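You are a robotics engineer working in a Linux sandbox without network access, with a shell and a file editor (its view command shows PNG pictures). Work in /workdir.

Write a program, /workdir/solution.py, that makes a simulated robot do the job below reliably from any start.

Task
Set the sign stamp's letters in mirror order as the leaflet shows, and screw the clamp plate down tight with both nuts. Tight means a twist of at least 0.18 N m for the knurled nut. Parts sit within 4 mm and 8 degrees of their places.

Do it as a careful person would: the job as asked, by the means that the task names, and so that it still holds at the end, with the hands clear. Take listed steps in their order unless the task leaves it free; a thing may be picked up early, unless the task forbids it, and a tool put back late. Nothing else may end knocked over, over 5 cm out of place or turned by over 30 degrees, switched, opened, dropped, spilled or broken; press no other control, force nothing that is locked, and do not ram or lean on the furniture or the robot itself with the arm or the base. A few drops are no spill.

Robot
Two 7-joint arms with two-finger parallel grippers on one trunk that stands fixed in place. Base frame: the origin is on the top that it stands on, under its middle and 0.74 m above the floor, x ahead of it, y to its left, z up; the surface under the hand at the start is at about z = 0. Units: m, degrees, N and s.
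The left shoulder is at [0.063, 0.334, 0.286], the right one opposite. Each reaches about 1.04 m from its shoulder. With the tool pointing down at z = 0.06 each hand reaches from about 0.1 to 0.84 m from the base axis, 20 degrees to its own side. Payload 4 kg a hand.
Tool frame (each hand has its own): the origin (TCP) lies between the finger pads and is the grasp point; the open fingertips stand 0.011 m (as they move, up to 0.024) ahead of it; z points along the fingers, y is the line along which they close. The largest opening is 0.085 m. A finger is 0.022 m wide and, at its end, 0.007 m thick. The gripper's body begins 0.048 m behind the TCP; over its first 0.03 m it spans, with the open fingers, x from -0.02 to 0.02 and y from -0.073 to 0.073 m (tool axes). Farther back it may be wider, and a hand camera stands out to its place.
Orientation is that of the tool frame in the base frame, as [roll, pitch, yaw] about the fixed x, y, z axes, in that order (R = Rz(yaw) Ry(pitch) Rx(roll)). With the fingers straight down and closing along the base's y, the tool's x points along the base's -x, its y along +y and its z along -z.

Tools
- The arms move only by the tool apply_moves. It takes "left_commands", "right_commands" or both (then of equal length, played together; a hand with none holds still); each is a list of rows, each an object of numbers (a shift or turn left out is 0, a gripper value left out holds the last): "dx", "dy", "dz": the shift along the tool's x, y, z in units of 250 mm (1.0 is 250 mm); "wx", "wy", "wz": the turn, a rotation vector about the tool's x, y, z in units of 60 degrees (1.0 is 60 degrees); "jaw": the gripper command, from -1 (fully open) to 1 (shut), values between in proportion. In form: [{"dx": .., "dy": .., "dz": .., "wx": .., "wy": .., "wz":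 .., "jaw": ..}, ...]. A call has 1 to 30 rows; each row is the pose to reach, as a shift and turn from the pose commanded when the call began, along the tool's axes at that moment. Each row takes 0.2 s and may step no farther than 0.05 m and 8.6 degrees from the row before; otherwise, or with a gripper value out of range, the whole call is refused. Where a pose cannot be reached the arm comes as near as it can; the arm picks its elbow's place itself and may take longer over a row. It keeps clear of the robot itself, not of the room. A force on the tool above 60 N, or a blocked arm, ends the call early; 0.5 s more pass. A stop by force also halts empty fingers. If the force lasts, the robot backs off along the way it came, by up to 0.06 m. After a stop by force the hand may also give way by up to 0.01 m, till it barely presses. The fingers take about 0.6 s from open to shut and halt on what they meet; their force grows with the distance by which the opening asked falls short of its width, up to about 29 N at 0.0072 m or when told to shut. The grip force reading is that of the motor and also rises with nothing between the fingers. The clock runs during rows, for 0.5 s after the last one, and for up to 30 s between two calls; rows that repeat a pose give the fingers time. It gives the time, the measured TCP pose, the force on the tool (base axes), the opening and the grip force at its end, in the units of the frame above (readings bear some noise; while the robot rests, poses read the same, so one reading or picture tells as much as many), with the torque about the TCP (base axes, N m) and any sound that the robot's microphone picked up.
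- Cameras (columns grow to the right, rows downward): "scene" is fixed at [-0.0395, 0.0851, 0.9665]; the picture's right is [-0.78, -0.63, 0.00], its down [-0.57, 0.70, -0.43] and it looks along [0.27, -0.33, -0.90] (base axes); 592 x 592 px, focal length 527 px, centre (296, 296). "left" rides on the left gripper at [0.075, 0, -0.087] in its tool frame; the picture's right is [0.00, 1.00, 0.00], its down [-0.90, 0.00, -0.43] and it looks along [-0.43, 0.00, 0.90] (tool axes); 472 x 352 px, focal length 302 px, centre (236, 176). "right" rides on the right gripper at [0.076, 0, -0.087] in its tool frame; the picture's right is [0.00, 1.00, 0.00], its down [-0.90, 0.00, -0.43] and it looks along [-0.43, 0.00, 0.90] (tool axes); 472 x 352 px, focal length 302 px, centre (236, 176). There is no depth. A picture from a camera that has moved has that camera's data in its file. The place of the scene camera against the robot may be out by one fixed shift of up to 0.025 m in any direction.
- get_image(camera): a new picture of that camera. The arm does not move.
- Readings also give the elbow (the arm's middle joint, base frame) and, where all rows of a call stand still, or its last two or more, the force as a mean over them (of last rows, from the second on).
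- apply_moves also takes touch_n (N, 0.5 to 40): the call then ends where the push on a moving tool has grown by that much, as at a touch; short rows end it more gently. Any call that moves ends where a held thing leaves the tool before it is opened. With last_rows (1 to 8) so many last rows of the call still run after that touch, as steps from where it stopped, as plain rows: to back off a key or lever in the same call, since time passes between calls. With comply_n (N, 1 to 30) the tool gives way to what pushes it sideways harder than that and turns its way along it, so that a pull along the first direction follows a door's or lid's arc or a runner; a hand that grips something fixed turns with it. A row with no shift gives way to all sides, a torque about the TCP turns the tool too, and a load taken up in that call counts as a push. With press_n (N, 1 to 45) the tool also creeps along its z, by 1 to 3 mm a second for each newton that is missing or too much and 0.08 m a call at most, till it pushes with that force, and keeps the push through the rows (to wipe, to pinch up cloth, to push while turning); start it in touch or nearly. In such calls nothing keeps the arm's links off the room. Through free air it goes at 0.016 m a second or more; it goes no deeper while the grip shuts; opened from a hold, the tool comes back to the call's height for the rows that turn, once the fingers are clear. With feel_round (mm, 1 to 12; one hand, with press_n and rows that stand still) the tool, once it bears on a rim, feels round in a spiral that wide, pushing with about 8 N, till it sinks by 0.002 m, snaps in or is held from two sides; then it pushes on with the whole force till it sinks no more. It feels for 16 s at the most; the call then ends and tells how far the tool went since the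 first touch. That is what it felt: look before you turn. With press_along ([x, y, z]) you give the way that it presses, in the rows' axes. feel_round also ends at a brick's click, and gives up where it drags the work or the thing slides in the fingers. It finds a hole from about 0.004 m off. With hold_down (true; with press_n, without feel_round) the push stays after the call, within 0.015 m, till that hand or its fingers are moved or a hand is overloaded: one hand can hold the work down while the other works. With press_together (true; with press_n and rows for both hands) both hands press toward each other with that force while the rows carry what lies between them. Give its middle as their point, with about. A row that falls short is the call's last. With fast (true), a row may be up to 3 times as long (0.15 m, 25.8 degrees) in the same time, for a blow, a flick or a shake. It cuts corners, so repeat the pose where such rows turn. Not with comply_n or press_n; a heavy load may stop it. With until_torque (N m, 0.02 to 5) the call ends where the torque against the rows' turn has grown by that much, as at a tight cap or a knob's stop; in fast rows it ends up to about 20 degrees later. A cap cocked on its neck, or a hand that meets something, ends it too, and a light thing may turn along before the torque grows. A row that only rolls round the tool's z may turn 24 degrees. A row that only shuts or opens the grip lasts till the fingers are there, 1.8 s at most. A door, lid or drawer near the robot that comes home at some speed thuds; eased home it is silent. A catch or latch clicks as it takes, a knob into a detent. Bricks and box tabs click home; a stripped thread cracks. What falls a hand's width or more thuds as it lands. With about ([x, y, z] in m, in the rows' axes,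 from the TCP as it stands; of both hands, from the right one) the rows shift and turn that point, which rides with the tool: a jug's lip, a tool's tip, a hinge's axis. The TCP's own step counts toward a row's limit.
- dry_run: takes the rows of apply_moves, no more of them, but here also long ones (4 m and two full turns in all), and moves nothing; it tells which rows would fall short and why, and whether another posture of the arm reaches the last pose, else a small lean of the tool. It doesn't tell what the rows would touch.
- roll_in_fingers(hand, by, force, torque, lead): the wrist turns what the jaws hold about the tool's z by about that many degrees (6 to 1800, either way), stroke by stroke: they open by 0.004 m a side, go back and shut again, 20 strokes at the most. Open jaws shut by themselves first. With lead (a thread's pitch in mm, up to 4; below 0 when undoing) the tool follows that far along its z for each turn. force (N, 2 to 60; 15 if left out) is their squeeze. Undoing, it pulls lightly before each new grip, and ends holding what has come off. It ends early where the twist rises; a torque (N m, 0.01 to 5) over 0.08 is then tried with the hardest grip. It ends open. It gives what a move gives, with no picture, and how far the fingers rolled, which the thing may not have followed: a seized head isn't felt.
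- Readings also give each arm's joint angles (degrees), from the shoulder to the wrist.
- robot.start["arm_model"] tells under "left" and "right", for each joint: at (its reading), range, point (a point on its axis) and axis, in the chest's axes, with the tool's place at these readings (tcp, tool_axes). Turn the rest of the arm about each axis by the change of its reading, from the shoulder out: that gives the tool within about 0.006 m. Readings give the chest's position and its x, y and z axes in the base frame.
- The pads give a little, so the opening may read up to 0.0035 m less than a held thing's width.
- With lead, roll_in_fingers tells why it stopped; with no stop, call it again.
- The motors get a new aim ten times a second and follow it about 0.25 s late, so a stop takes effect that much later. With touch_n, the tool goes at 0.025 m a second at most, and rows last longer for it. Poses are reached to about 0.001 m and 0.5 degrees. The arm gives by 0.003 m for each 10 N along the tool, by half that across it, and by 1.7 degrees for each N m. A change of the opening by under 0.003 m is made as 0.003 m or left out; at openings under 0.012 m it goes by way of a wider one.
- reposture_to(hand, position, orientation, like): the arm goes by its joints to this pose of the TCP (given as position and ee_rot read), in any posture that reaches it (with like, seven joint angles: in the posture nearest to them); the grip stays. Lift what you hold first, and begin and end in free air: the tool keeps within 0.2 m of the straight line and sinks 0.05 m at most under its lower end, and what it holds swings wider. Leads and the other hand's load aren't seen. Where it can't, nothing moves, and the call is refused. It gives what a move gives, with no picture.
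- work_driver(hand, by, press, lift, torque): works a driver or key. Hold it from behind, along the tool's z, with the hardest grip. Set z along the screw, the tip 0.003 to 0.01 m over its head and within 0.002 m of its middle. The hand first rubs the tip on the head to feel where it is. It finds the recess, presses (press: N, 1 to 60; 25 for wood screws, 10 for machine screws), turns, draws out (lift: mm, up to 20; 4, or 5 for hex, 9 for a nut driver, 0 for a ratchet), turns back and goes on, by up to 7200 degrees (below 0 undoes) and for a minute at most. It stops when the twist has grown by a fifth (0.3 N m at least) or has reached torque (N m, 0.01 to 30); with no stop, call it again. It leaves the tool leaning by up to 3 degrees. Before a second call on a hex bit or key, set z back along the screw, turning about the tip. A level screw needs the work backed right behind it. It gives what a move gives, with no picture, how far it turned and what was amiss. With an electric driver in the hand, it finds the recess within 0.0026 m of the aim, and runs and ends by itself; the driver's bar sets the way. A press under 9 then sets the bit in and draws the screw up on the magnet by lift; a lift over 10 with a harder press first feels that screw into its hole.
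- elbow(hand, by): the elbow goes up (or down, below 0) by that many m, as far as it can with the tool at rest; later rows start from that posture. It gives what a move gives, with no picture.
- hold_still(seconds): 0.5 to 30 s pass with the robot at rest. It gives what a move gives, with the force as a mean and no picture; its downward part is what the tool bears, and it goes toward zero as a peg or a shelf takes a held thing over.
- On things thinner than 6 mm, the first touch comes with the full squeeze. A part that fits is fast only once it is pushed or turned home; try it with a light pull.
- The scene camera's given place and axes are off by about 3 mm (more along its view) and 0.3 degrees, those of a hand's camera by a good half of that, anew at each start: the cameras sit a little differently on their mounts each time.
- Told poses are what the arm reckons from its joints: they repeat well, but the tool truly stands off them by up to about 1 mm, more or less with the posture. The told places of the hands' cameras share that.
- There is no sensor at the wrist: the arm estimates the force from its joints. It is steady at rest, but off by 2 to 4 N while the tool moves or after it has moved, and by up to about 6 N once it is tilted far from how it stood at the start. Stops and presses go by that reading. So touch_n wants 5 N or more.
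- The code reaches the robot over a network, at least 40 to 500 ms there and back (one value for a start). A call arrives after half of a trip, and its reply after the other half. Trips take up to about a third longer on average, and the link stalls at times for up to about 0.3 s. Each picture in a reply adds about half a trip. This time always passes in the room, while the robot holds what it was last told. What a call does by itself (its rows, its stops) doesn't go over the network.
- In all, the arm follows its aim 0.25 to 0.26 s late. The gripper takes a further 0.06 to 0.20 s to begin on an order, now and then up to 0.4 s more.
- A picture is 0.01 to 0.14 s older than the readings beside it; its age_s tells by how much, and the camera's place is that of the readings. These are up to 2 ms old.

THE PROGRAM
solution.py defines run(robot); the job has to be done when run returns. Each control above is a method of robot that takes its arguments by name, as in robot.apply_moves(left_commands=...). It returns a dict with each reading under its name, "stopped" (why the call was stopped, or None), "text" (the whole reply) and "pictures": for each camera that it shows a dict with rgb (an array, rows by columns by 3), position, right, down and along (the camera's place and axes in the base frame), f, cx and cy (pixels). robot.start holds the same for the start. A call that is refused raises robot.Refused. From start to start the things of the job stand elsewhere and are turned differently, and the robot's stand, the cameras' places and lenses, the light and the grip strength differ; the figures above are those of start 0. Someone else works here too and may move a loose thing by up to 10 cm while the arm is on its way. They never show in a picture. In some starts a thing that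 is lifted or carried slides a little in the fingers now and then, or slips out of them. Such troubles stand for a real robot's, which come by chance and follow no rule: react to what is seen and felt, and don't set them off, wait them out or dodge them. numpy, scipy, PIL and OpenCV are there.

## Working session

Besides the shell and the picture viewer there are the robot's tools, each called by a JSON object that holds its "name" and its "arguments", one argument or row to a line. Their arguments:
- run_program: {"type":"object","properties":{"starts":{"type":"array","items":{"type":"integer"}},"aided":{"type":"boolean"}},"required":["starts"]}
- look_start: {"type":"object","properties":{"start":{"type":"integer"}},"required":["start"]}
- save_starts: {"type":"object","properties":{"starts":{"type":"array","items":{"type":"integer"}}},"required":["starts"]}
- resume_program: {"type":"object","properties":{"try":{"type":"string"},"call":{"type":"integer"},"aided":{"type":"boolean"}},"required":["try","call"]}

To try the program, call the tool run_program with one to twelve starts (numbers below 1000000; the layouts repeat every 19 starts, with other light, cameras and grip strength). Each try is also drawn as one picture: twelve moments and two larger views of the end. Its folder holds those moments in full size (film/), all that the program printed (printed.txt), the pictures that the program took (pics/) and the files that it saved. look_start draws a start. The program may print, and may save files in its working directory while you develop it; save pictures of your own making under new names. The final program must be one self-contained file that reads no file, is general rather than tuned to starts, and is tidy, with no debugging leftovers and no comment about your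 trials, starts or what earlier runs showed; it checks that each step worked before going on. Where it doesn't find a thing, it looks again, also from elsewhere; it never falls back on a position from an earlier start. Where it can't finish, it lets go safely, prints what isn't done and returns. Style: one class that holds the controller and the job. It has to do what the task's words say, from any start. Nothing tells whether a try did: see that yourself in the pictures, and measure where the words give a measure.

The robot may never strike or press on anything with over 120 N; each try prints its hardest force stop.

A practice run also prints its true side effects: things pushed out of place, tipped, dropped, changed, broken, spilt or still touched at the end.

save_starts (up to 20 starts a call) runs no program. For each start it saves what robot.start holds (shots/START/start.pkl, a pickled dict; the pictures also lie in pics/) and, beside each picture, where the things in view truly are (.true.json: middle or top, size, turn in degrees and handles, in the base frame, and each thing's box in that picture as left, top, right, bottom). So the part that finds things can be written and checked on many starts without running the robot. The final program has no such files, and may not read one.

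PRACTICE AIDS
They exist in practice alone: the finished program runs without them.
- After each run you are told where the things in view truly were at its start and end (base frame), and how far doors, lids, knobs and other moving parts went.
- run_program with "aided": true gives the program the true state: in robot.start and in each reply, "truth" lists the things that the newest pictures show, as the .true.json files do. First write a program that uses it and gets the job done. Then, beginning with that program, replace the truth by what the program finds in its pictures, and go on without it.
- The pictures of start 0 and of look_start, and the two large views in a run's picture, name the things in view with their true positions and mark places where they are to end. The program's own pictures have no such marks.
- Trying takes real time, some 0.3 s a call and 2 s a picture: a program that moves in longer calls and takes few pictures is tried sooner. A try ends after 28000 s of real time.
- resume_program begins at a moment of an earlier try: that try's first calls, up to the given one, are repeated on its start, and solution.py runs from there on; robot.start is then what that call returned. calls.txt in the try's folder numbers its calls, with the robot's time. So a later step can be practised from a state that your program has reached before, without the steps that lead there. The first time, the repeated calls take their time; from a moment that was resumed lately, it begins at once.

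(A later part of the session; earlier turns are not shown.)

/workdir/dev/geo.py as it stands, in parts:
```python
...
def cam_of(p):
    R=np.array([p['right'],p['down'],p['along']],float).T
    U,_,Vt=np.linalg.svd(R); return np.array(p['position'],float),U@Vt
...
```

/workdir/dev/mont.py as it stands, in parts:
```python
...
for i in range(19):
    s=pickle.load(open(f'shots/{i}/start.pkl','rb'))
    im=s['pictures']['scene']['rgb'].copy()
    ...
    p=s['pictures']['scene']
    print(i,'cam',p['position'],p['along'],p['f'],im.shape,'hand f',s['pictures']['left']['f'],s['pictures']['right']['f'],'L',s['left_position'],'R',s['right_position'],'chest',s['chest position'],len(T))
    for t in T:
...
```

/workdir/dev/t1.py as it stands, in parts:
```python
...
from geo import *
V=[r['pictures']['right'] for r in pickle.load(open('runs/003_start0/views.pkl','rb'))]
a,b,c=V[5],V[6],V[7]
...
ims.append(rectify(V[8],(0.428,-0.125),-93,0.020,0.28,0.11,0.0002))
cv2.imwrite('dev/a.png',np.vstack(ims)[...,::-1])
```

View /workdir/dev/b.png

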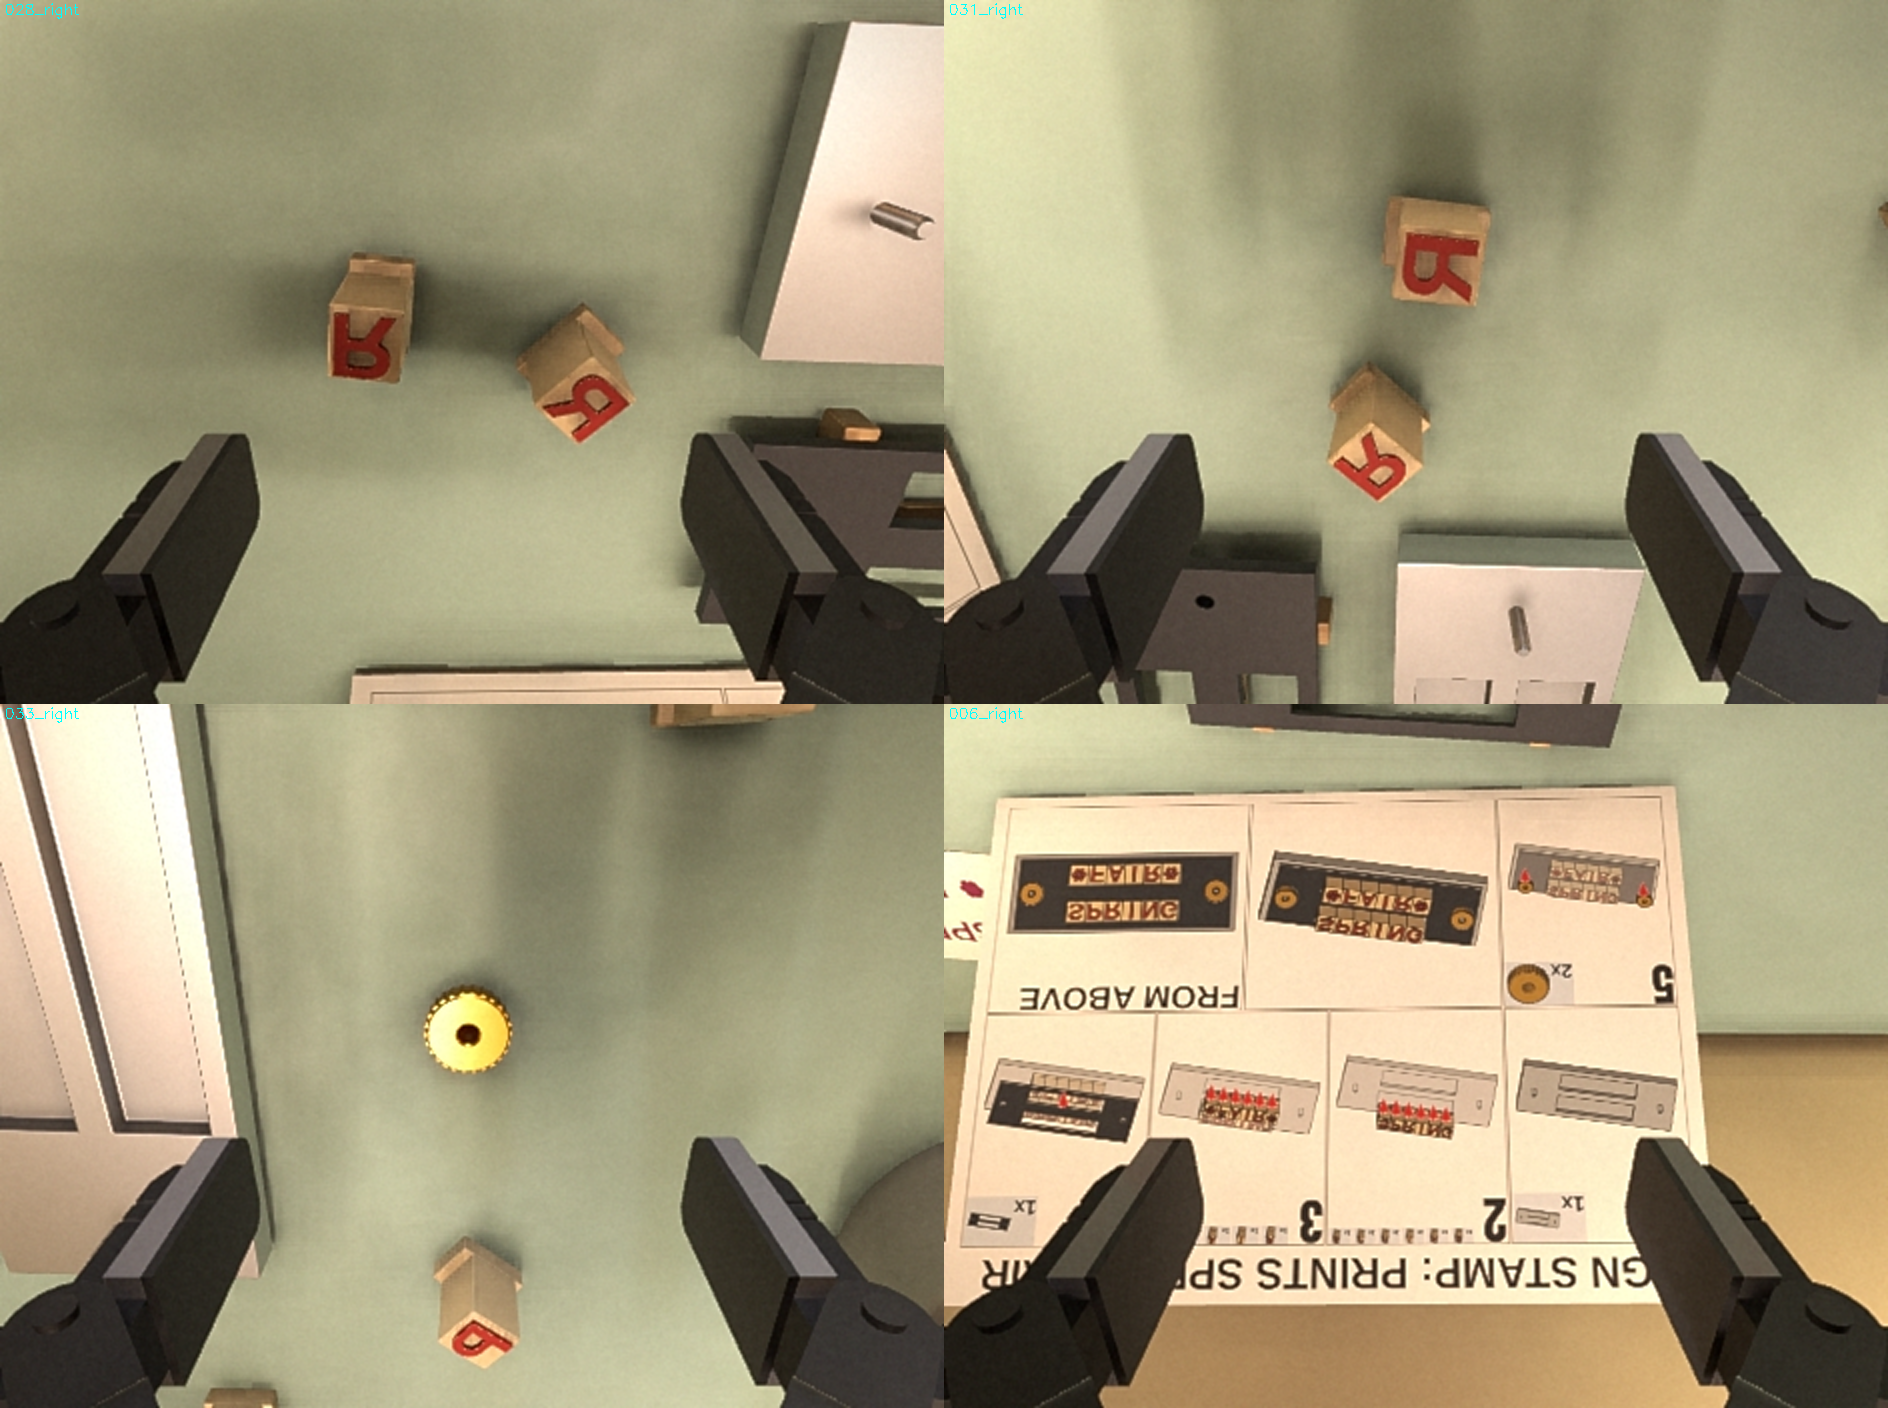

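{"name": "save_starts", "arguments": {
  "starts": [19,20,21,22,23,24,25,26,27,28,29,30,31,32,33,34,35,36,37,38]
}}

```text
shots/19: start.pkl, pics/000_scene.true.json, pics/000_right.true.json, pics/000_left.true.json
shots/20: start.pkl, pics/000_scene.true.json, pics/000_right.true.json, pics/000_left.true.json
shots/21: start.pkl, pics/000_scene.true.json, pics/000_right.true.json, pics/000_left.true.json
shots/22: start.pkl, pics/000_scene.true.json, pics/000_right.true.json, pics/000_left.true.json
shots/23: start.pkl, pics/000_scene.true.json, pics/000_right.true.json, pics/000_left.true.json
shots/24: start.pkl, pics/000_scene.true.json, pics/000_right.true.json, pics/000_left.true.json
shots/25: start.pkl, pics/000_scene.true.json, pics/000_right.true.json, pics/000_left.true.json
shots/26: start.pkl, pics/000_scene.true.json, pics/000_right.true.json, pics/000_left.true.json
shots/27: start.pkl, pics/000_scene.true.json, pics/000_right.true.json, pics/000_left.true.json
shots/28: start.pkl, pics/000_scene.true.json, pics/000_right.true.json, pics/000_left.true.json
shots/29: start.pkl, pics/000_scene.true.json, pics/000_right.true.json, pics/000_left.true.json
shots/30: start.pkl, pics/000_scene.true.json, pics/000_right.true.json, pics/000_left.true.json
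shots/31: start.pkl, pics/000_scene.true.json, pics/000_right.true.json, pics/000_left.true.json
shots/32: start.pkl, pics/000_scene.true.json, pics/000_right.true.json, pics/000_left.true.json
shots/33: start.pkl, pics/000_scene.true.json, pics/000_right.true.json, pics/000_left.true.json
shots/34: start.pkl, pics/000_scene.true.json, pics/000_right.true.json, pics/000_left.true.json
shots/35: start.pkl, pics/000_scene.true.json, pics/000_right.true.json, pics/000_left.true.json
shots/36: start.pkl, pics/000_scene.true.json, pics/000_right.true.json, pics/000_left.true.json
shots/37: start.pkl, pics/000_scene.true.json, pics/000_right.true.json, pics/000_left.true.json
shots/38: start.pkl, pics/000_scene.true.json, pics/000_right.true.json, pics/000_left.true.json
```

```bash
cd /workdir; cat > dev/t2.py <<'E'
import sys; sys.path.insert(0,'dev')
from geo import *
from scipy.spatial.transform import Rotation as Rot
np.set_printoptions(precision=4,suppress=True,linewidth=200)
def things(i):
    out=[]
    for j in (i,i+19):
      for c in ('scene','left','right'):
        for t in json.load(open(f'shots/{j}/pics/000_{c}.true.json'))['things']:
            if not any(t['name']==o['name'] and np.linalg.norm(np.subtract(t['centre'],o['centre']))<0.003 for o in out): out.append(t)
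    return out
A={}
for i in range(19):
    T=things(i); A[i]=T
    st=np.array([t['centre'][:2] for t in T if 'stamp' in t['name'] or 'nut' in t['name']])
    D=np.linalg.norm(st[:,None]-st[None],axis=-1)+np.eye(len(st))
    dl=np.linalg.norm(st-[0.06,0.33],axis=1);dr=np.linalg.norm(st-[0.06,-0.33],axis=1)
    print(i,len(st),'mind %.3f'%D.min(),'L',np.sort(dl)[:3].round(3),'R',np.sort(dr)[:3].round(3),'mast',st[np.argmin(np.linalg.norm(st,axis=1))],[(t['name'],t['centre'],t['yaw']) for t in T if not any(k in t['name'] for k in('stamp','nut','bed','plate','sign'))])
json.dump(A,open('dev/layouts.json','w'))
crops=[]
for i in range(12):
    s=pickle.load(open(f'shots/{i}/start.pkl','rb'))
    for h in ('left','right'):
        p=s['pictures'][h]; R=Rot.from_euler('xyz',s[h+'_ee_rot'],degrees=True).as_matrix(); c,Rc=cam_of(p)
        if i<6: print(i,h,R.T@(c-s[h+'_position']),Rot.from_matrix(R.T@Rc).as_euler('xyz',degrees=True))
        crops.append(cv2.resize(p['rgb'][200:280,70:150],None,fx=3,fy=3,interpolation=cv2.INTER_CUBIC))
cv2.imwrite('dev/a.png',np.vstack([np.hstack(crops[k:k+6]) for k in range(0,24,6)])[...,::-1])
E
python3 dev/t2.py
```

```text
0 14 mind 0.057 L [0.177 0.238 0.322] R [0.088 0.134 0.134] mast [0.189 0.017] []
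1 14 mind 0.063 L [0.109 0.169 0.185] R [0.306 0.319 0.35 ] mast [0.144 0.01 ] [('leaflet', [0.615, 0.16, 0.133], -90.0)]
2 14 mind 0.071 L [0.17  0.204 0.241] R [0.141 0.177 0.255] mast [0.107 0.094] []
3 14 mind 0.059 L [0.123 0.172 0.193] R [0.185 0.204 0.275] mast [0.098 0.035] [('leaflet', [0.566, -0.008, 0.133], -90.0)]
4 14 mind 0.055 L [0.134 0.246 0.299] R [0.175 0.185 0.199] mast [0.124 0.038] [('leaflet', [0.605, -0.031, 0.133], -89.0)]
5 14 mind 0.056 L [0.117 0.129 0.195] R [0.247 0.345 0.404] mast [0.083 0.073] []
6 14 mind 0.053 L [0.158 0.18  0.23 ] R [0.174 0.254 0.282] mast [0.089 0.152] []
7 14 mind 0.063 L [0.152 0.189 0.23 ] R [0.187 0.202 0.232] mast [ 0.089 -0.13 ] [('leaflet', [0.619, 0.034, 0.133], -90.0)]
8 14 mind 0.054 L [0.088 0.143 0.199] R [0.175 0.213 0.281] mast [ 0.122 -0.126] [('leaflet', [0.563, 0.14, 0.133], -92.0)]
9 14 mind 0.051 L [0.154 0.172 0.282] R [0.237 0.243 0.259] mast [ 0.052 -0.087] []
10 14 mind 0.062 L [0.194 0.24  0.29 ] R [0.138 0.15  0.203] mast [ 0.194 -0.1  ] []
11 14 mind 0.062 L [0.199 0.28  0.31 ] R [0.121 0.208 0.261] mast [ 0.1   -0.072] []
12 14 mind 0.052 L [0.131 0.198 0.209] R [0.137 0.25  0.362] mast [0.18  0.012] [('leaflet', [0.61, 0.194, 0.133], -92.0)]
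13 14 mind 0.053 L [0.133 0.201 0.211] R [0.183 0.239 0.257] mast [0.085 0.021] []
14 14 mind 0.048 L [0.143 0.152 0.18 ] R [0.11  0.113 0.31 ] mast [0.145 0.121] []
15 14 mind 0.052 L [0.159 0.231 0.244] R [0.157 0.16  0.231] mast [ 0.12  -0.059] []
16 14 mind 0.045 L [0.204 0.253 0.269] R [0.082 0.095 0.143] mast [0.084 0.062] []
17 14 mind 0.054 L [0.248 0.299 0.338] R [0.145 0.217 0.221] mast [ 0.107 -0.079] [('leaflet', [0.615, -0.04, 0.133], -90.0)]
18 14 mind 0.062 L [0.175 0.188 0.255] R [0.156 0.278 0.294] mast [0.144 0.176] []
0 left [ 0.0756  0.0003 -0.087 ] [-25.5247  -0.1532  90.0283]
0 right [ 0.0759 -0.0001 -0.0868] [-25.6067  -0.0976  90.0193]
1 left [ 0.0745  0.0007 -0.087 ] [-25.5656  -0.0221  89.9903]
1 right [ 0.0752 -0.     -0.0876] [-25.5503  -0.0022  89.9536]
2 left [ 0.076  0.    -0.087] [-25.5811   0.0572  89.9599]
2 right [ 0.0749  0.     -0.0873] [-25.5836   0.0005  89.9486]
3 left [ 0.0748 -0.0012 -0.0871] [-25.3991  -0.0409  90.0334]
3 right [ 0.075   0.0001 -0.0876] [-25.4555  -0.0883  90.0183]
4 left [ 0.0758 -0.0007 -0.087 ] [-25.3914  -0.0354  90.0293]
4 right [ 0.0753  0.0003 -0.0872] [-25.3914  -0.0299  90.0131]
5 left [ 0.0746  0.0013 -0.0869] [-25.5632   0.0957  89.9034]
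5 right [ 0.0751  0.0001 -0.0878] [-25.576    0.0914  89.913 ]
```

View /workdir/dev/a.png

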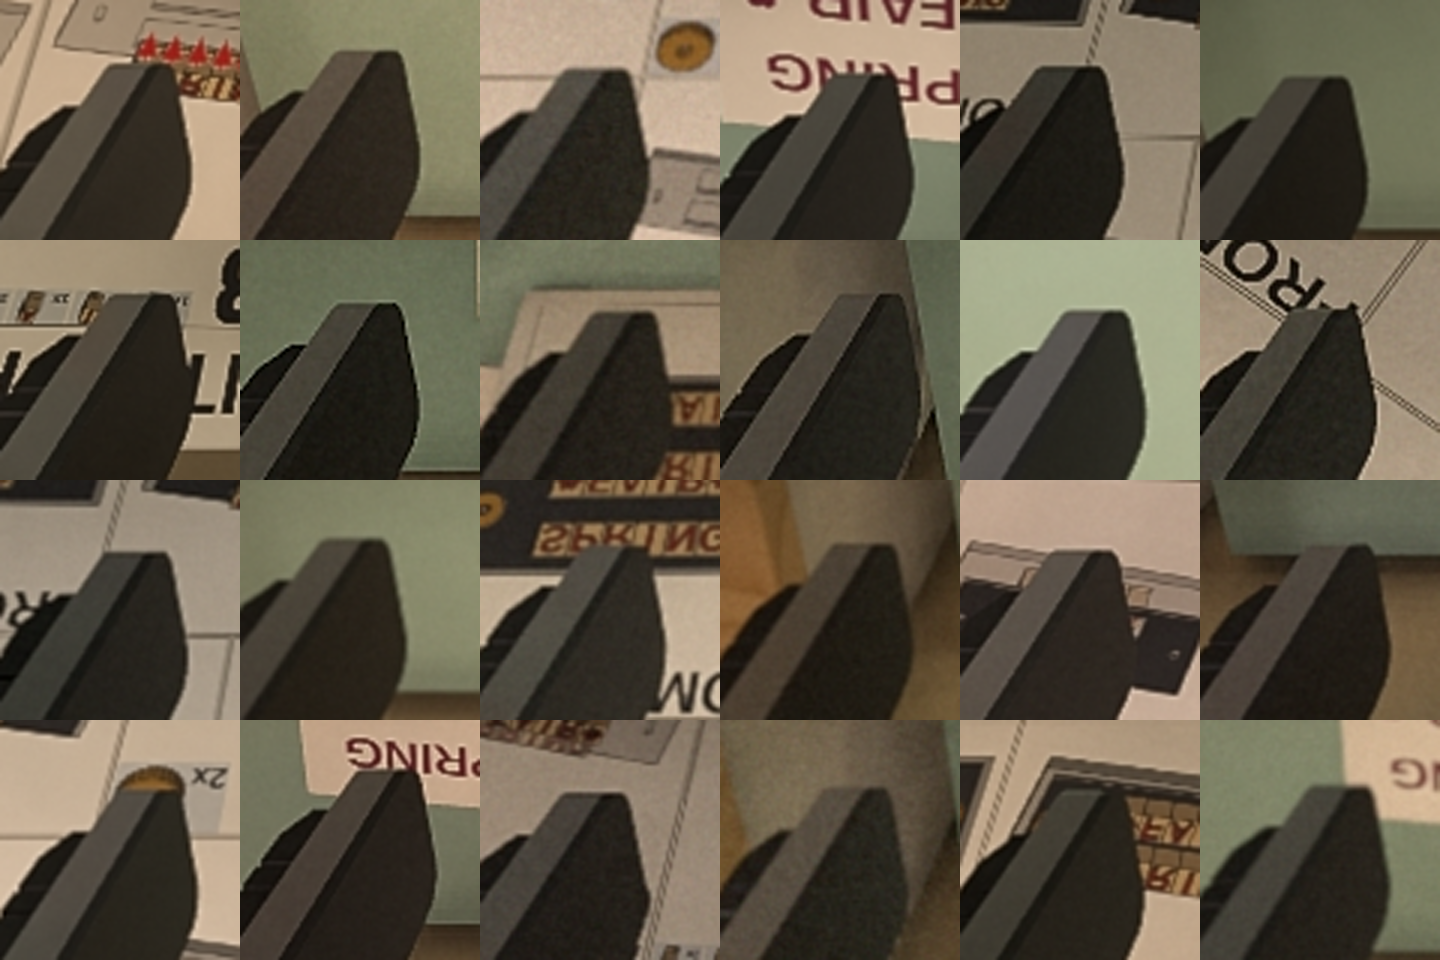

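```bash
cd /workdir; cat > dev/t3.py <<'E'
import sys,re; sys.path.insert(0,'dev')
from geo import *
from scipy.spatial.transform import Rotation as Rot
np.set_printoptions(precision=4,suppress=True,linewidth=200)
V=[r['pictures']['right'] for r in pickle.load(open('runs/003_start0/views.pkl','rb'))]
txt=open('runs/003_start0/printed.txt').read()
P=[eval(x) for x in re.findall(r'^right_position: (.*)$',txt,re.M)][1:]
O=[eval(x) for x in re.findall(r'^right_ee_rot: (.*)$',txt,re.M)][1:]
J=[eval(x) for x in re.findall(r'^right_joint angles: (.*)$',txt,re.M)][1:]
for p,pos,o,j in zip(V,P,O,J):
    R=Rot.from_euler('xyz',o,degrees=True).as_matrix(); c,Rc=cam_of(p)
    print(R.T@(c-pos),Rot.from_matrix(R.T@Rc).as_euler('xyz',degrees=True),pos,o,j,p['age_s'])
E
python3 dev/t3.py; cat shots/19/pics/000_scene.json shots/0/pics/000_scene.json
```

```text
[ 0.0756  0.0001 -0.0871] [-25.5551  -0.1468  89.9178] [0.4268, -0.1196, 0.3211] [-179.8, 25.0, -179.9] [100.3, 52.7, 122.8, 108.2, -53.5, 79.8, -155.5] 0.043
[ 0.0755  0.0001 -0.0873] [-25.5444  -0.139   89.8725] [0.5284, -0.2403, 0.1539] [179.7, 25.1, -180.0] [67.7, 49.6, 88.0, 121.8, -77.8, 53.3, -122.0] 0.026
[ 0.0759 -0.0001 -0.087 ] [-25.5724  -0.1249  89.8719] [0.5276, -0.0994, 0.1535] [179.9, 25.1, 180.0] [82.6, 55.8, 86.5, 111.1, -70.8, 52.9, -151.1] 0.03
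[ 0.0757 -0.0003 -0.0873] [-25.5041  -0.0929  89.9108] [0.588, -0.0501, 0.2636] [-179.9, 24.9, -179.9] [72.4, 73.1, 117.7, 85.5, -82.0, 94.4, -160.9] 0.033
[ 0.0759  0.0006 -0.0871] [-25.5871  -0.1869  89.9138] [0.5882, -0.2005, 0.2641] [179.9, 25.2, 179.9] [67.9, 53.9, 101.7, 99.4, -67.9, 73.6, -141.7] 0.038
[ 0.0756  0.0002 -0.0871] [-25.5014  -0.2016  89.946 ] [0.2894, -0.1206, 0.1309] [179.8, 0.1, 179.9] [98.2, 59.5, 103.4, 127.8, -58.2, 81.1, -149.3] 0.032
[ 0.0761 -0.0001 -0.087 ] [-25.513   -0.1388  90.0174] [0.3395, -0.1206, 0.1292] [-179.9, -24.9, 180.0] [69.7, 58.7, 79.2, 102.2, -49.9, 97.1, -155.3] 0.017
[ 0.0756 -0.0001 -0.0873] [-25.289   -0.0335  89.996 ] [0.3102, -0.1944, 0.0771] [180.0, -0.1, -90.3] [39.7, 22.4, 14.5, 134.6, -13.1, 24.2, -104.6] 0.039
[ 0.0759 -0.0002 -0.0872] [-25.575   -0.1     89.9266] [0.4087, -0.125, 0.131] [-179.9, 0.0, 179.8] [-9.7, 42.5, -63.3, 108.2, -135.0, -58.8, -73.5] 0.018
[ 0.0754  0.0002 -0.0871] [-25.4807  -0.1273  89.9485] [0.3422, -0.3305, 0.0954] [-179.9, 0.3, -179.9] [-43.0, 31.5, -57.9, 132.4, -134.5, -38.6, -48.8] 0.032
[ 0.0758 -0.0003 -0.087 ] [-25.3042  -0.0592  89.9482] [0.3449, -0.3325, 0.0956] [-179.8, -0.1, -89.9] [33.4, 22.8, 43.8, 134.4, -30.0, 32.1, -55.8] 0.036
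[ 0.0756  0.0002 -0.0869] [-25.353   -0.0731  89.9949] [0.1932, -0.0917, 0.0953] [179.9, 0.1, -89.9] [93.5, 21.3, 42.1, 136.2, -28.6, 30.8, -118.2] 0.039
{"position": [0.06, -0.8522, 0.6147], "right": [0.974, -0.2266, 0.0], "down": [-0.1326, -0.5698, -0.8111], "along": [0.1838, 0.79, -0.585], "f": 527.6, "cx": 296.0, "cy": 296.0, "age_s": 0.041}{"position": [-0.0395, 0.0851, 0.9665], "right": [-0.7755, -0.6314, 0.0], "down": [-0.5704, 0.7006, -0.4286], "along": [0.2706, -0.3324, -0.9035], "f": 527.1, "cx": 296.0, "cy": 296.0, "age_s": 0.046}
```

```bash
cd /workdir; cat > dev/base.py <<'E'
import numpy as np, pickle, time, os, cv2
from scipy.spatial.transform import Rotation as Rot
np.set_printoptions(precision=4,suppress=True,linewidth=200)
def pose(p=(0,0,0),R=np.eye(3)):
    T=np.eye(4);T[:3,:3]=R;T[:3,3]=p;return T
def rot(ax,d): return Rot.from_euler(ax,d,degrees=True).as_matrix()
def down(yaw,tilt=0): return rot('z',yaw)@np.diag([-1.,1,-1])@rot('y',tilt)
CAM=np.array([0.075,0,-0.087]); AL=np.array([-0.431,0,0.902])
BASE={'left':np.array([0.06,0.33]),'right':np.array([0.06,-0.33])}
SG={'left':1,'right':-1}
inv=np.linalg.inv
def wrap(a): return (a+180)%360-180
class X:
    def __init__(s,robot):
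        s.r=robot; s.st=robot.start; s.aim={h:s.pose(h) for h in BASE}; s.pics=[]
    def pose(s,h): return pose(s.st[h+'_position'],rot('xyz',s.st[h+'_ee_rot']))
    def az(s,h,T):
        w=T[:3,3]-0.3095*T[:3,2]; d=w[:2]-BASE[h]; return np.degrees(np.arctan2(d[1],d[0]))
    def yaw(s,T): return np.degrees(np.arctan2(-T[0,1],T[1,1]))
    def repo(s,h,T):
        az=s.az(h,T); j7=SG[h]*wrap(180+az-s.yaw(T))
        s.st=s.r.reposture_to(hand=h,position=T[:3,3].tolist(),orientation=Rot.from_matrix(T[:3,:3]).as_euler('xyz',degrees=True).tolist(),like=[-SG[h]*az,15,0,100,0,65,j7]); s.aim[h]=T.copy(); s.rep(h,'repo')
    def rep(s,h,tag=''):
        E=inv(s.aim[h])@s.pose(h)
        print(tag,h,'t',s.st['t'],'p',s.st[h+'_position'],'err',((s.pose(h)-s.aim[h])[:3,3]*1e3).round(1),np.degrees(Rot.from_matrix(E[:3,:3]).as_rotvec()).round(1),'j',s.st[h+'_joint angles'],'w',s.st[h+'_gripper_width'],s.st[h+'_finger_force'],'F',s.st[h+'_force'],s.st[h+'_moment'],s.st['stopped'],{k:v for k,v in s.st.items() if not(k.startswith(('left_','right_','chest')) or k in('t','text','truth','pictures','stopped','arm_model') or 'allow' in k)})
    def rows(s,base,Ts,jaw=None):
        out=[]
        for T in Ts:
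            D=inv(base)@T; v=np.r_[D[:3,3]/.25,np.degrees(Rot.from_matrix(D[:3,:3]).as_rotvec())/60]
            r=dict(zip(('dx','dy','dz','wx','wy','wz'),map(float,v)))
            if jaw is not None: r['jaw']=jaw
            out.append(r)
        return out
    def play(s,h,Ts,jaw=None,tag='',**o):
        for i in range(0,len(Ts),30):
            c=Ts[i:i+30]; s.st=s.r.apply_moves(**{h+'_commands':s.rows(s.aim[h],c,jaw)},**o); s.aim[h]=c[-1].copy()
            if s.st['stopped']:
                s.rep(h,tag); s.aim[h]=s.pose(h); return False
        s.rep(h,tag); return True
    def path(s,h,A,B,step=0.04):
        dy=wrap(s.yaw(B)-s.yaw(A)); daz=wrap(s.az(h,B)-s.az(h,A)); j=SG[h]*s.st[h+'_joint angles'][6]
        dy=min((dy,dy-360,dy+360),key=lambda d:abs(j+daz-d))
        rv=Rot.from_matrix(A[:3,:3].T@rot('z',-dy)@B[:3,:3]).as_rotvec()
        n=int(max(np.linalg.norm(B[:3,3]-A[:3,3])/step,(abs(dy)+np.degrees(np.linalg.norm(rv)))/8))+1
        return [pose(A[:3,3]+(B[:3,3]-A[:3,3])*u,rot('z',dy*u)@A[:3,:3]@Rot.from_rotvec(rv*u).as_matrix()) for u in np.arange(1,n+1)/n]
    def go(s,h,B,step=0.04,**o): return s.play(h,s.path(h,s.aim[h],B,step),**o)
    def jaw(s,h,w,n=1): s.play(h,[s.aim[h]]*n,jaw=float(np.clip(1-2*w/0.085,-1,1)),tag='jaw %.4f'%w)
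    def pic(s,h,tag=''):
        r=s.r.get_image(camera=h); p=dict(r['pictures'][h]); p.update(tag=tag,hand=h,truth=r.get('truth'),state={k:v for k,v in s.st.items() if k not in('pictures','truth')},aim=s.aim.get(h)); s.pics.append(p); return p
    def look(s,h,pt,dist,yaw,tilt=0,tag=''):
        R=down(yaw,tilt); s.go(h,pose(np.array(pt)-R@AL*dist-R@CAM,R),tag=tag); return s.pic(h,tag)
    def save(s): pickle.dump(s.pics,open('views.pkl','wb'))
E
cat dev/base.py - > solution.py <<'E'
def run(robot):
    x=X(robot)
    try: main(x)
    finally: x.save()
def main(x):
    x.repo('left',pose((0.3,0.55,0.35),down(90)))
    x.repo('right',pose((0.35,-0.4,0.2),down(90)))
    h='right'
    x.look(h,(0.35,-0.48,0),0.2,90,tag='fing')
    for w in (0.082,0.07,0.05,0.04,0.03,0.022,0.0):
        x.jaw(h,w); x.pic(h,'fing')
    x.jaw(h,0.085); x.pic(h,'fing')
    for yaw,tilt in ((90,0),(90,25),(130,0),(180,0),(180,25),(230,0),(270,0),(270,25),(320,0),(0,0),(0,25)):
        x.look(h,(0.31,-0.12,0.018),0.24 if yaw%180 else 0.21,yaw,tilt,tag='bed')
    for yaw,tilt in ((0,0),(0,25),(270,25),(270,0),(180,0),(90,0),(90,25)):
        x.look(h,(0.428,-0.125,0.02),0.22,yaw,tilt,tag='plate')
    for yaw,tilt in ((90,0),(135,0),(180,0),(225,0),(270,0),(320,0),(320,25),(270,25)):
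        x.look(h,(0.348,-0.328,0.02),0.17,yaw,tilt,tag='R')
    x.go(h,pose((0.3,-0.15,0.15),down(180)))
    for yaw,tilt in ((180,0),(230,0),(230,25),(150,25)):
        x.look(h,(0.193,-0.089,0.01),0.17,yaw,tilt,tag='nut')
    x.go(h,pose((0.3,-0.15,0.2),down(180)))
    x.look(h,(0.0,0,0.08),0.35,160,-20,tag='mast')
    x.look(h,(0.0,0,0.08),0.35,120,-20,tag='mast')
    x.look(h,(0.0,0,0.25),0.35,120,-50,tag='mast')
    x.look(h,(0.0,0,0.25),0.35,160,-50,tag='mast')
    x.go(h,pose((0.35,-0.1,0.2),down(180)))
    x.go('left',pose((0.35,0.25,0.2),down(90)))
    x.look(h,(0.35,0.25,0.28),0.3,90,-60,tag='hand')
    x.jaw('left',0.022); x.pic(h,'hand')
    x.go('left',pose((0.35,0.25,0.2),down(180))); x.pic(h,'hand')
    x.jaw('left',0.04); x.pic(h,'hand')
    x.jaw('left',0.085); x.pic(h,'hand')
    x.pic('scene','scene')
E
```

```text
(no output)
```

{"name": "run_program", "arguments": {
  "starts": [0],
  "aided": true
}}

```text
start 0: the program ran to its end; ended at 123 s after 103 calls; force stops 0; side effects: none; picture: runs/005_start0/film.png
truly, at the start (base frame, m): type bed middle [0.31, -0.12, 0.018], turned -92.0 degrees; letter s stamp middle [0.131, -0.184, 0.019], turned -87.0 degrees; letter p stamp middle [0.189, 0.017, 0.019], turned -130.0 degrees; letter r stamp middle [0.357, -0.298, 0.019], turned 45.0 degrees; letter i stamp middle [0.325, 0.147, 0.019], turned -6.0 degrees; letter n stamp middle [0.115, -0.261, 0.019], turned -82.0 degrees; letter g stamp middle [0.19, -0.361, 0.019], turned 41.0 degrees; daisy stamp middle [0.11, 0.16, 0.019], turned 100.0 degrees; letter f stamp middle [0.424, 0.064, 0.019], turned 73.0 degrees; letter a stamp middle [0.295, 0.099, 0.019], turned -92.0 degrees; letter i stamp middle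 [0.358, 0.1, 0.019], turned -65.0 degrees; letter r stamp middle [0.339, -0.358, 0.019], turned -96.0 degrees; daisy stamp middle [0.157, -0.422, 0.019], turned -29.0 degrees; clamp plate middle [0.428, -0.125, 0.017], turned -93.0 degrees; knurled nut middle [0.24, 0.175, 0.005], turned 59.0 degrees; knurled nut middle [0.193, -0.089, 0.005], turned 153.0 degrees
truly, at the end (base frame, m): type bed middle [0.31, -0.12, 0.018], turned -92.0 degrees; letter s stamp middle [0.131, -0.184, 0.019], turned -87.0 degrees; letter p stamp middle [0.189, 0.017, 0.019], turned -130.0 degrees; letter r stamp middle [0.357, -0.298, 0.019], turned 45.0 degrees; letter i stamp middle [0.325, 0.147, 0.019], turned -6.0 degrees; letter n stamp middle [0.115, -0.261, 0.019], turned -82.0 degrees; letter g stamp middle [0.19, -0.361, 0.019], turned 41.0 degrees; daisy stamp middle [0.11, 0.16, 0.019], turned 100.0 degrees; letter f stamp middle [0.424, 0.064, 0.019], turned 73.0 degrees; letter a stamp middle [0.295, 0.099, 0.019], turned -92.0 degrees; letter i stamp middle [0.358, 0.1, 0.019], turned -65.0 degrees; letter r stamp middle [0.339, -0.358, 0.019], turned -96.0 degrees; daisy stamp middle [0.157, -0.422, 0.019], turned -29.0 degrees; clamp plate middle [0.428, -0.125, 0.017], turned -93.0 degrees; knurled nut middle [0.24, 0.175, 0.005], turned 59.0 degrees; knurled nut middle [0.193, -0.089, 0.005], turned 153.0 degrees
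 94.2 p [0.179, -0.0596, 0.0674] err [11.6 14.6 -2. ] [-14.8  -3.   -6.8] j [72.8, 38.2, -12.3, 114.5, 26.3, 55.2, -130.9] w 0.0853 0.1 F [-0.1, 2.6, -1.5] [-0.36, 0.19, -0.04] None {}
 right t 96.5 p [0.3347, -0.1096, 0.1851] err [ 34.7  40.4 -14.9] [-12.4 -10.5  -0.1] j [16.0, 30.6, -36.7, 99.0, 18.1, 73.3, -59.0] w 0.0853 0.0 F [-0.5, 2.7, 0.3] [-0.37, 0.04, 0.2] None {}
mast right t 98.5 p [0.1882, 0.0063, 0.2588] err [ 47.7  57.4 -10.2] [-14.7  -5.6   5.1] j [27.2, 30.2, -38.7, 90.7, -5.7, 82.9, -85.7] w 0.0853 0.1 F [-0.1, 1.6, 1.7] [-0.15, 0.04, 0.41] None {}
mast right t 100.4 p [0.1249, -0.0689, 0.2868] err [50.2 60.6 17.8] [-14.2   5.4   5.6] j [20.3, 1.4, -33.3, 113.4, -19.5, 74.0, -110.0] w 0.0853 0.1 F [1.0, 1.5, 0.7] [-0.08, 0.11, 0.47] None {}
mast right t 102.0 p [0.1758, -0.1179, 0.3621] err [63.8 76.  23.2] [-9.6  5.8 11.6] j [-0.1, -1.1, -10.5, 115.5, -37.1, 94.5, -70.4] w 0.0853 0.0 F [1.8, 0.7, 1.9] [-0.32, -0.06, 0.29] None {}
mast right t 104.1 p [0.2706, -0.0051, 0.3181] err [ 60.2  71.5 -20.8] [-9.9 -5.7 12. ] j [19.6, 40.4, -21.4, 75.5, -28.0, 105.8, -66.7] w 0.0853 0.0 F [0.3, 2.3, 3.0] [-0.3, -0.38, 0.49] None {}
 right t 106.8 p [0.383, -0.0608, 0.1649] err [ 33.   39.2 -35.1] [-12.8 -10.7  -0. ] j [31.3, 36.5, -16.6, 86.8, 11.2, 75.0, -50.8] w 0.0853 0.1 F [-0.3, 1.8, -0.3] [-0.18, 0.15, 0.3] None {}
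 left t 110.0 p [0.3501, 0.2511, 0.2009] err [0.1 1.1 0.9] [ 0.1 -0.  -0.1] j [-10.4, 8.9, -28.6, 120.0, 5.4, 52.3, 68.8] w 0.0853 0.1 F [1.3, -0.2, -0.4] [0.07, 0.12, -0.12] None {}
hand right t 114.6 p [0.4024, 0.1256, 0.2492] err [ 52.4  61.8 -75.6] [-5.2 12.6  9.1] j [18.4, 29.6, -18.3, 101.3, -55.8, 42.4, -88.3] w 0.0853 0.1 F [1.9, -1.0, 2.5] [-0.31, -0.04, 0.14] None {}
jaw 0.0220 left t 116.9 p [0.3499, 0.2496, 0.1995] err [-0.1 -0.4 -0.5] [ 0.  -0.  -0.1] j [-10.1, 9.1, -28.6, 120.0, 5.5, 52.1, 68.3] w 0.0216 0.2 F [1.6, -0.7, -0.3] [0.12, 0.18, -0.04] None {}
 left t 120.1 p [0.3504, 0.2502, 0.1997] err [ 0.4  0.2 -0.3] [-0.2 -0.1 -0.1] j [0.4, 8.1, -16.2, 120.3, 2.6, 52.0, -18.1] w 0.0216 0.0 F [0.0, -1.5, 0.6] [0.29, 0.02, -0.02] None {}
jaw 0.0400 left t 121.2 p [0.3504, 0.2503, 0.1997] err [ 0.4  0.3 -0.3] [-0.2 -0.1 -0. ] j [0.4, 8.1, -16.2, 120.3, 2.6, 52.0, -18.0] w 0.0405 0.0 F [-0.1, -1.5, 0.4] [0.28, 0.0, -0.01] None {}
jaw 0.0850 left t 122.6 p [0.3504, 0.2503, 0.1997] err [ 0.4  0.3 -0.3] [-0.2 -0.1 -0. ] j [0.4, 8.1, -16.2, 120.3, 2.6, 52.0, -18.0] w 0.0848 0.0 F [0.0, -1.4, 0.5] [0.27, 0.02, -0.01] None {}
```

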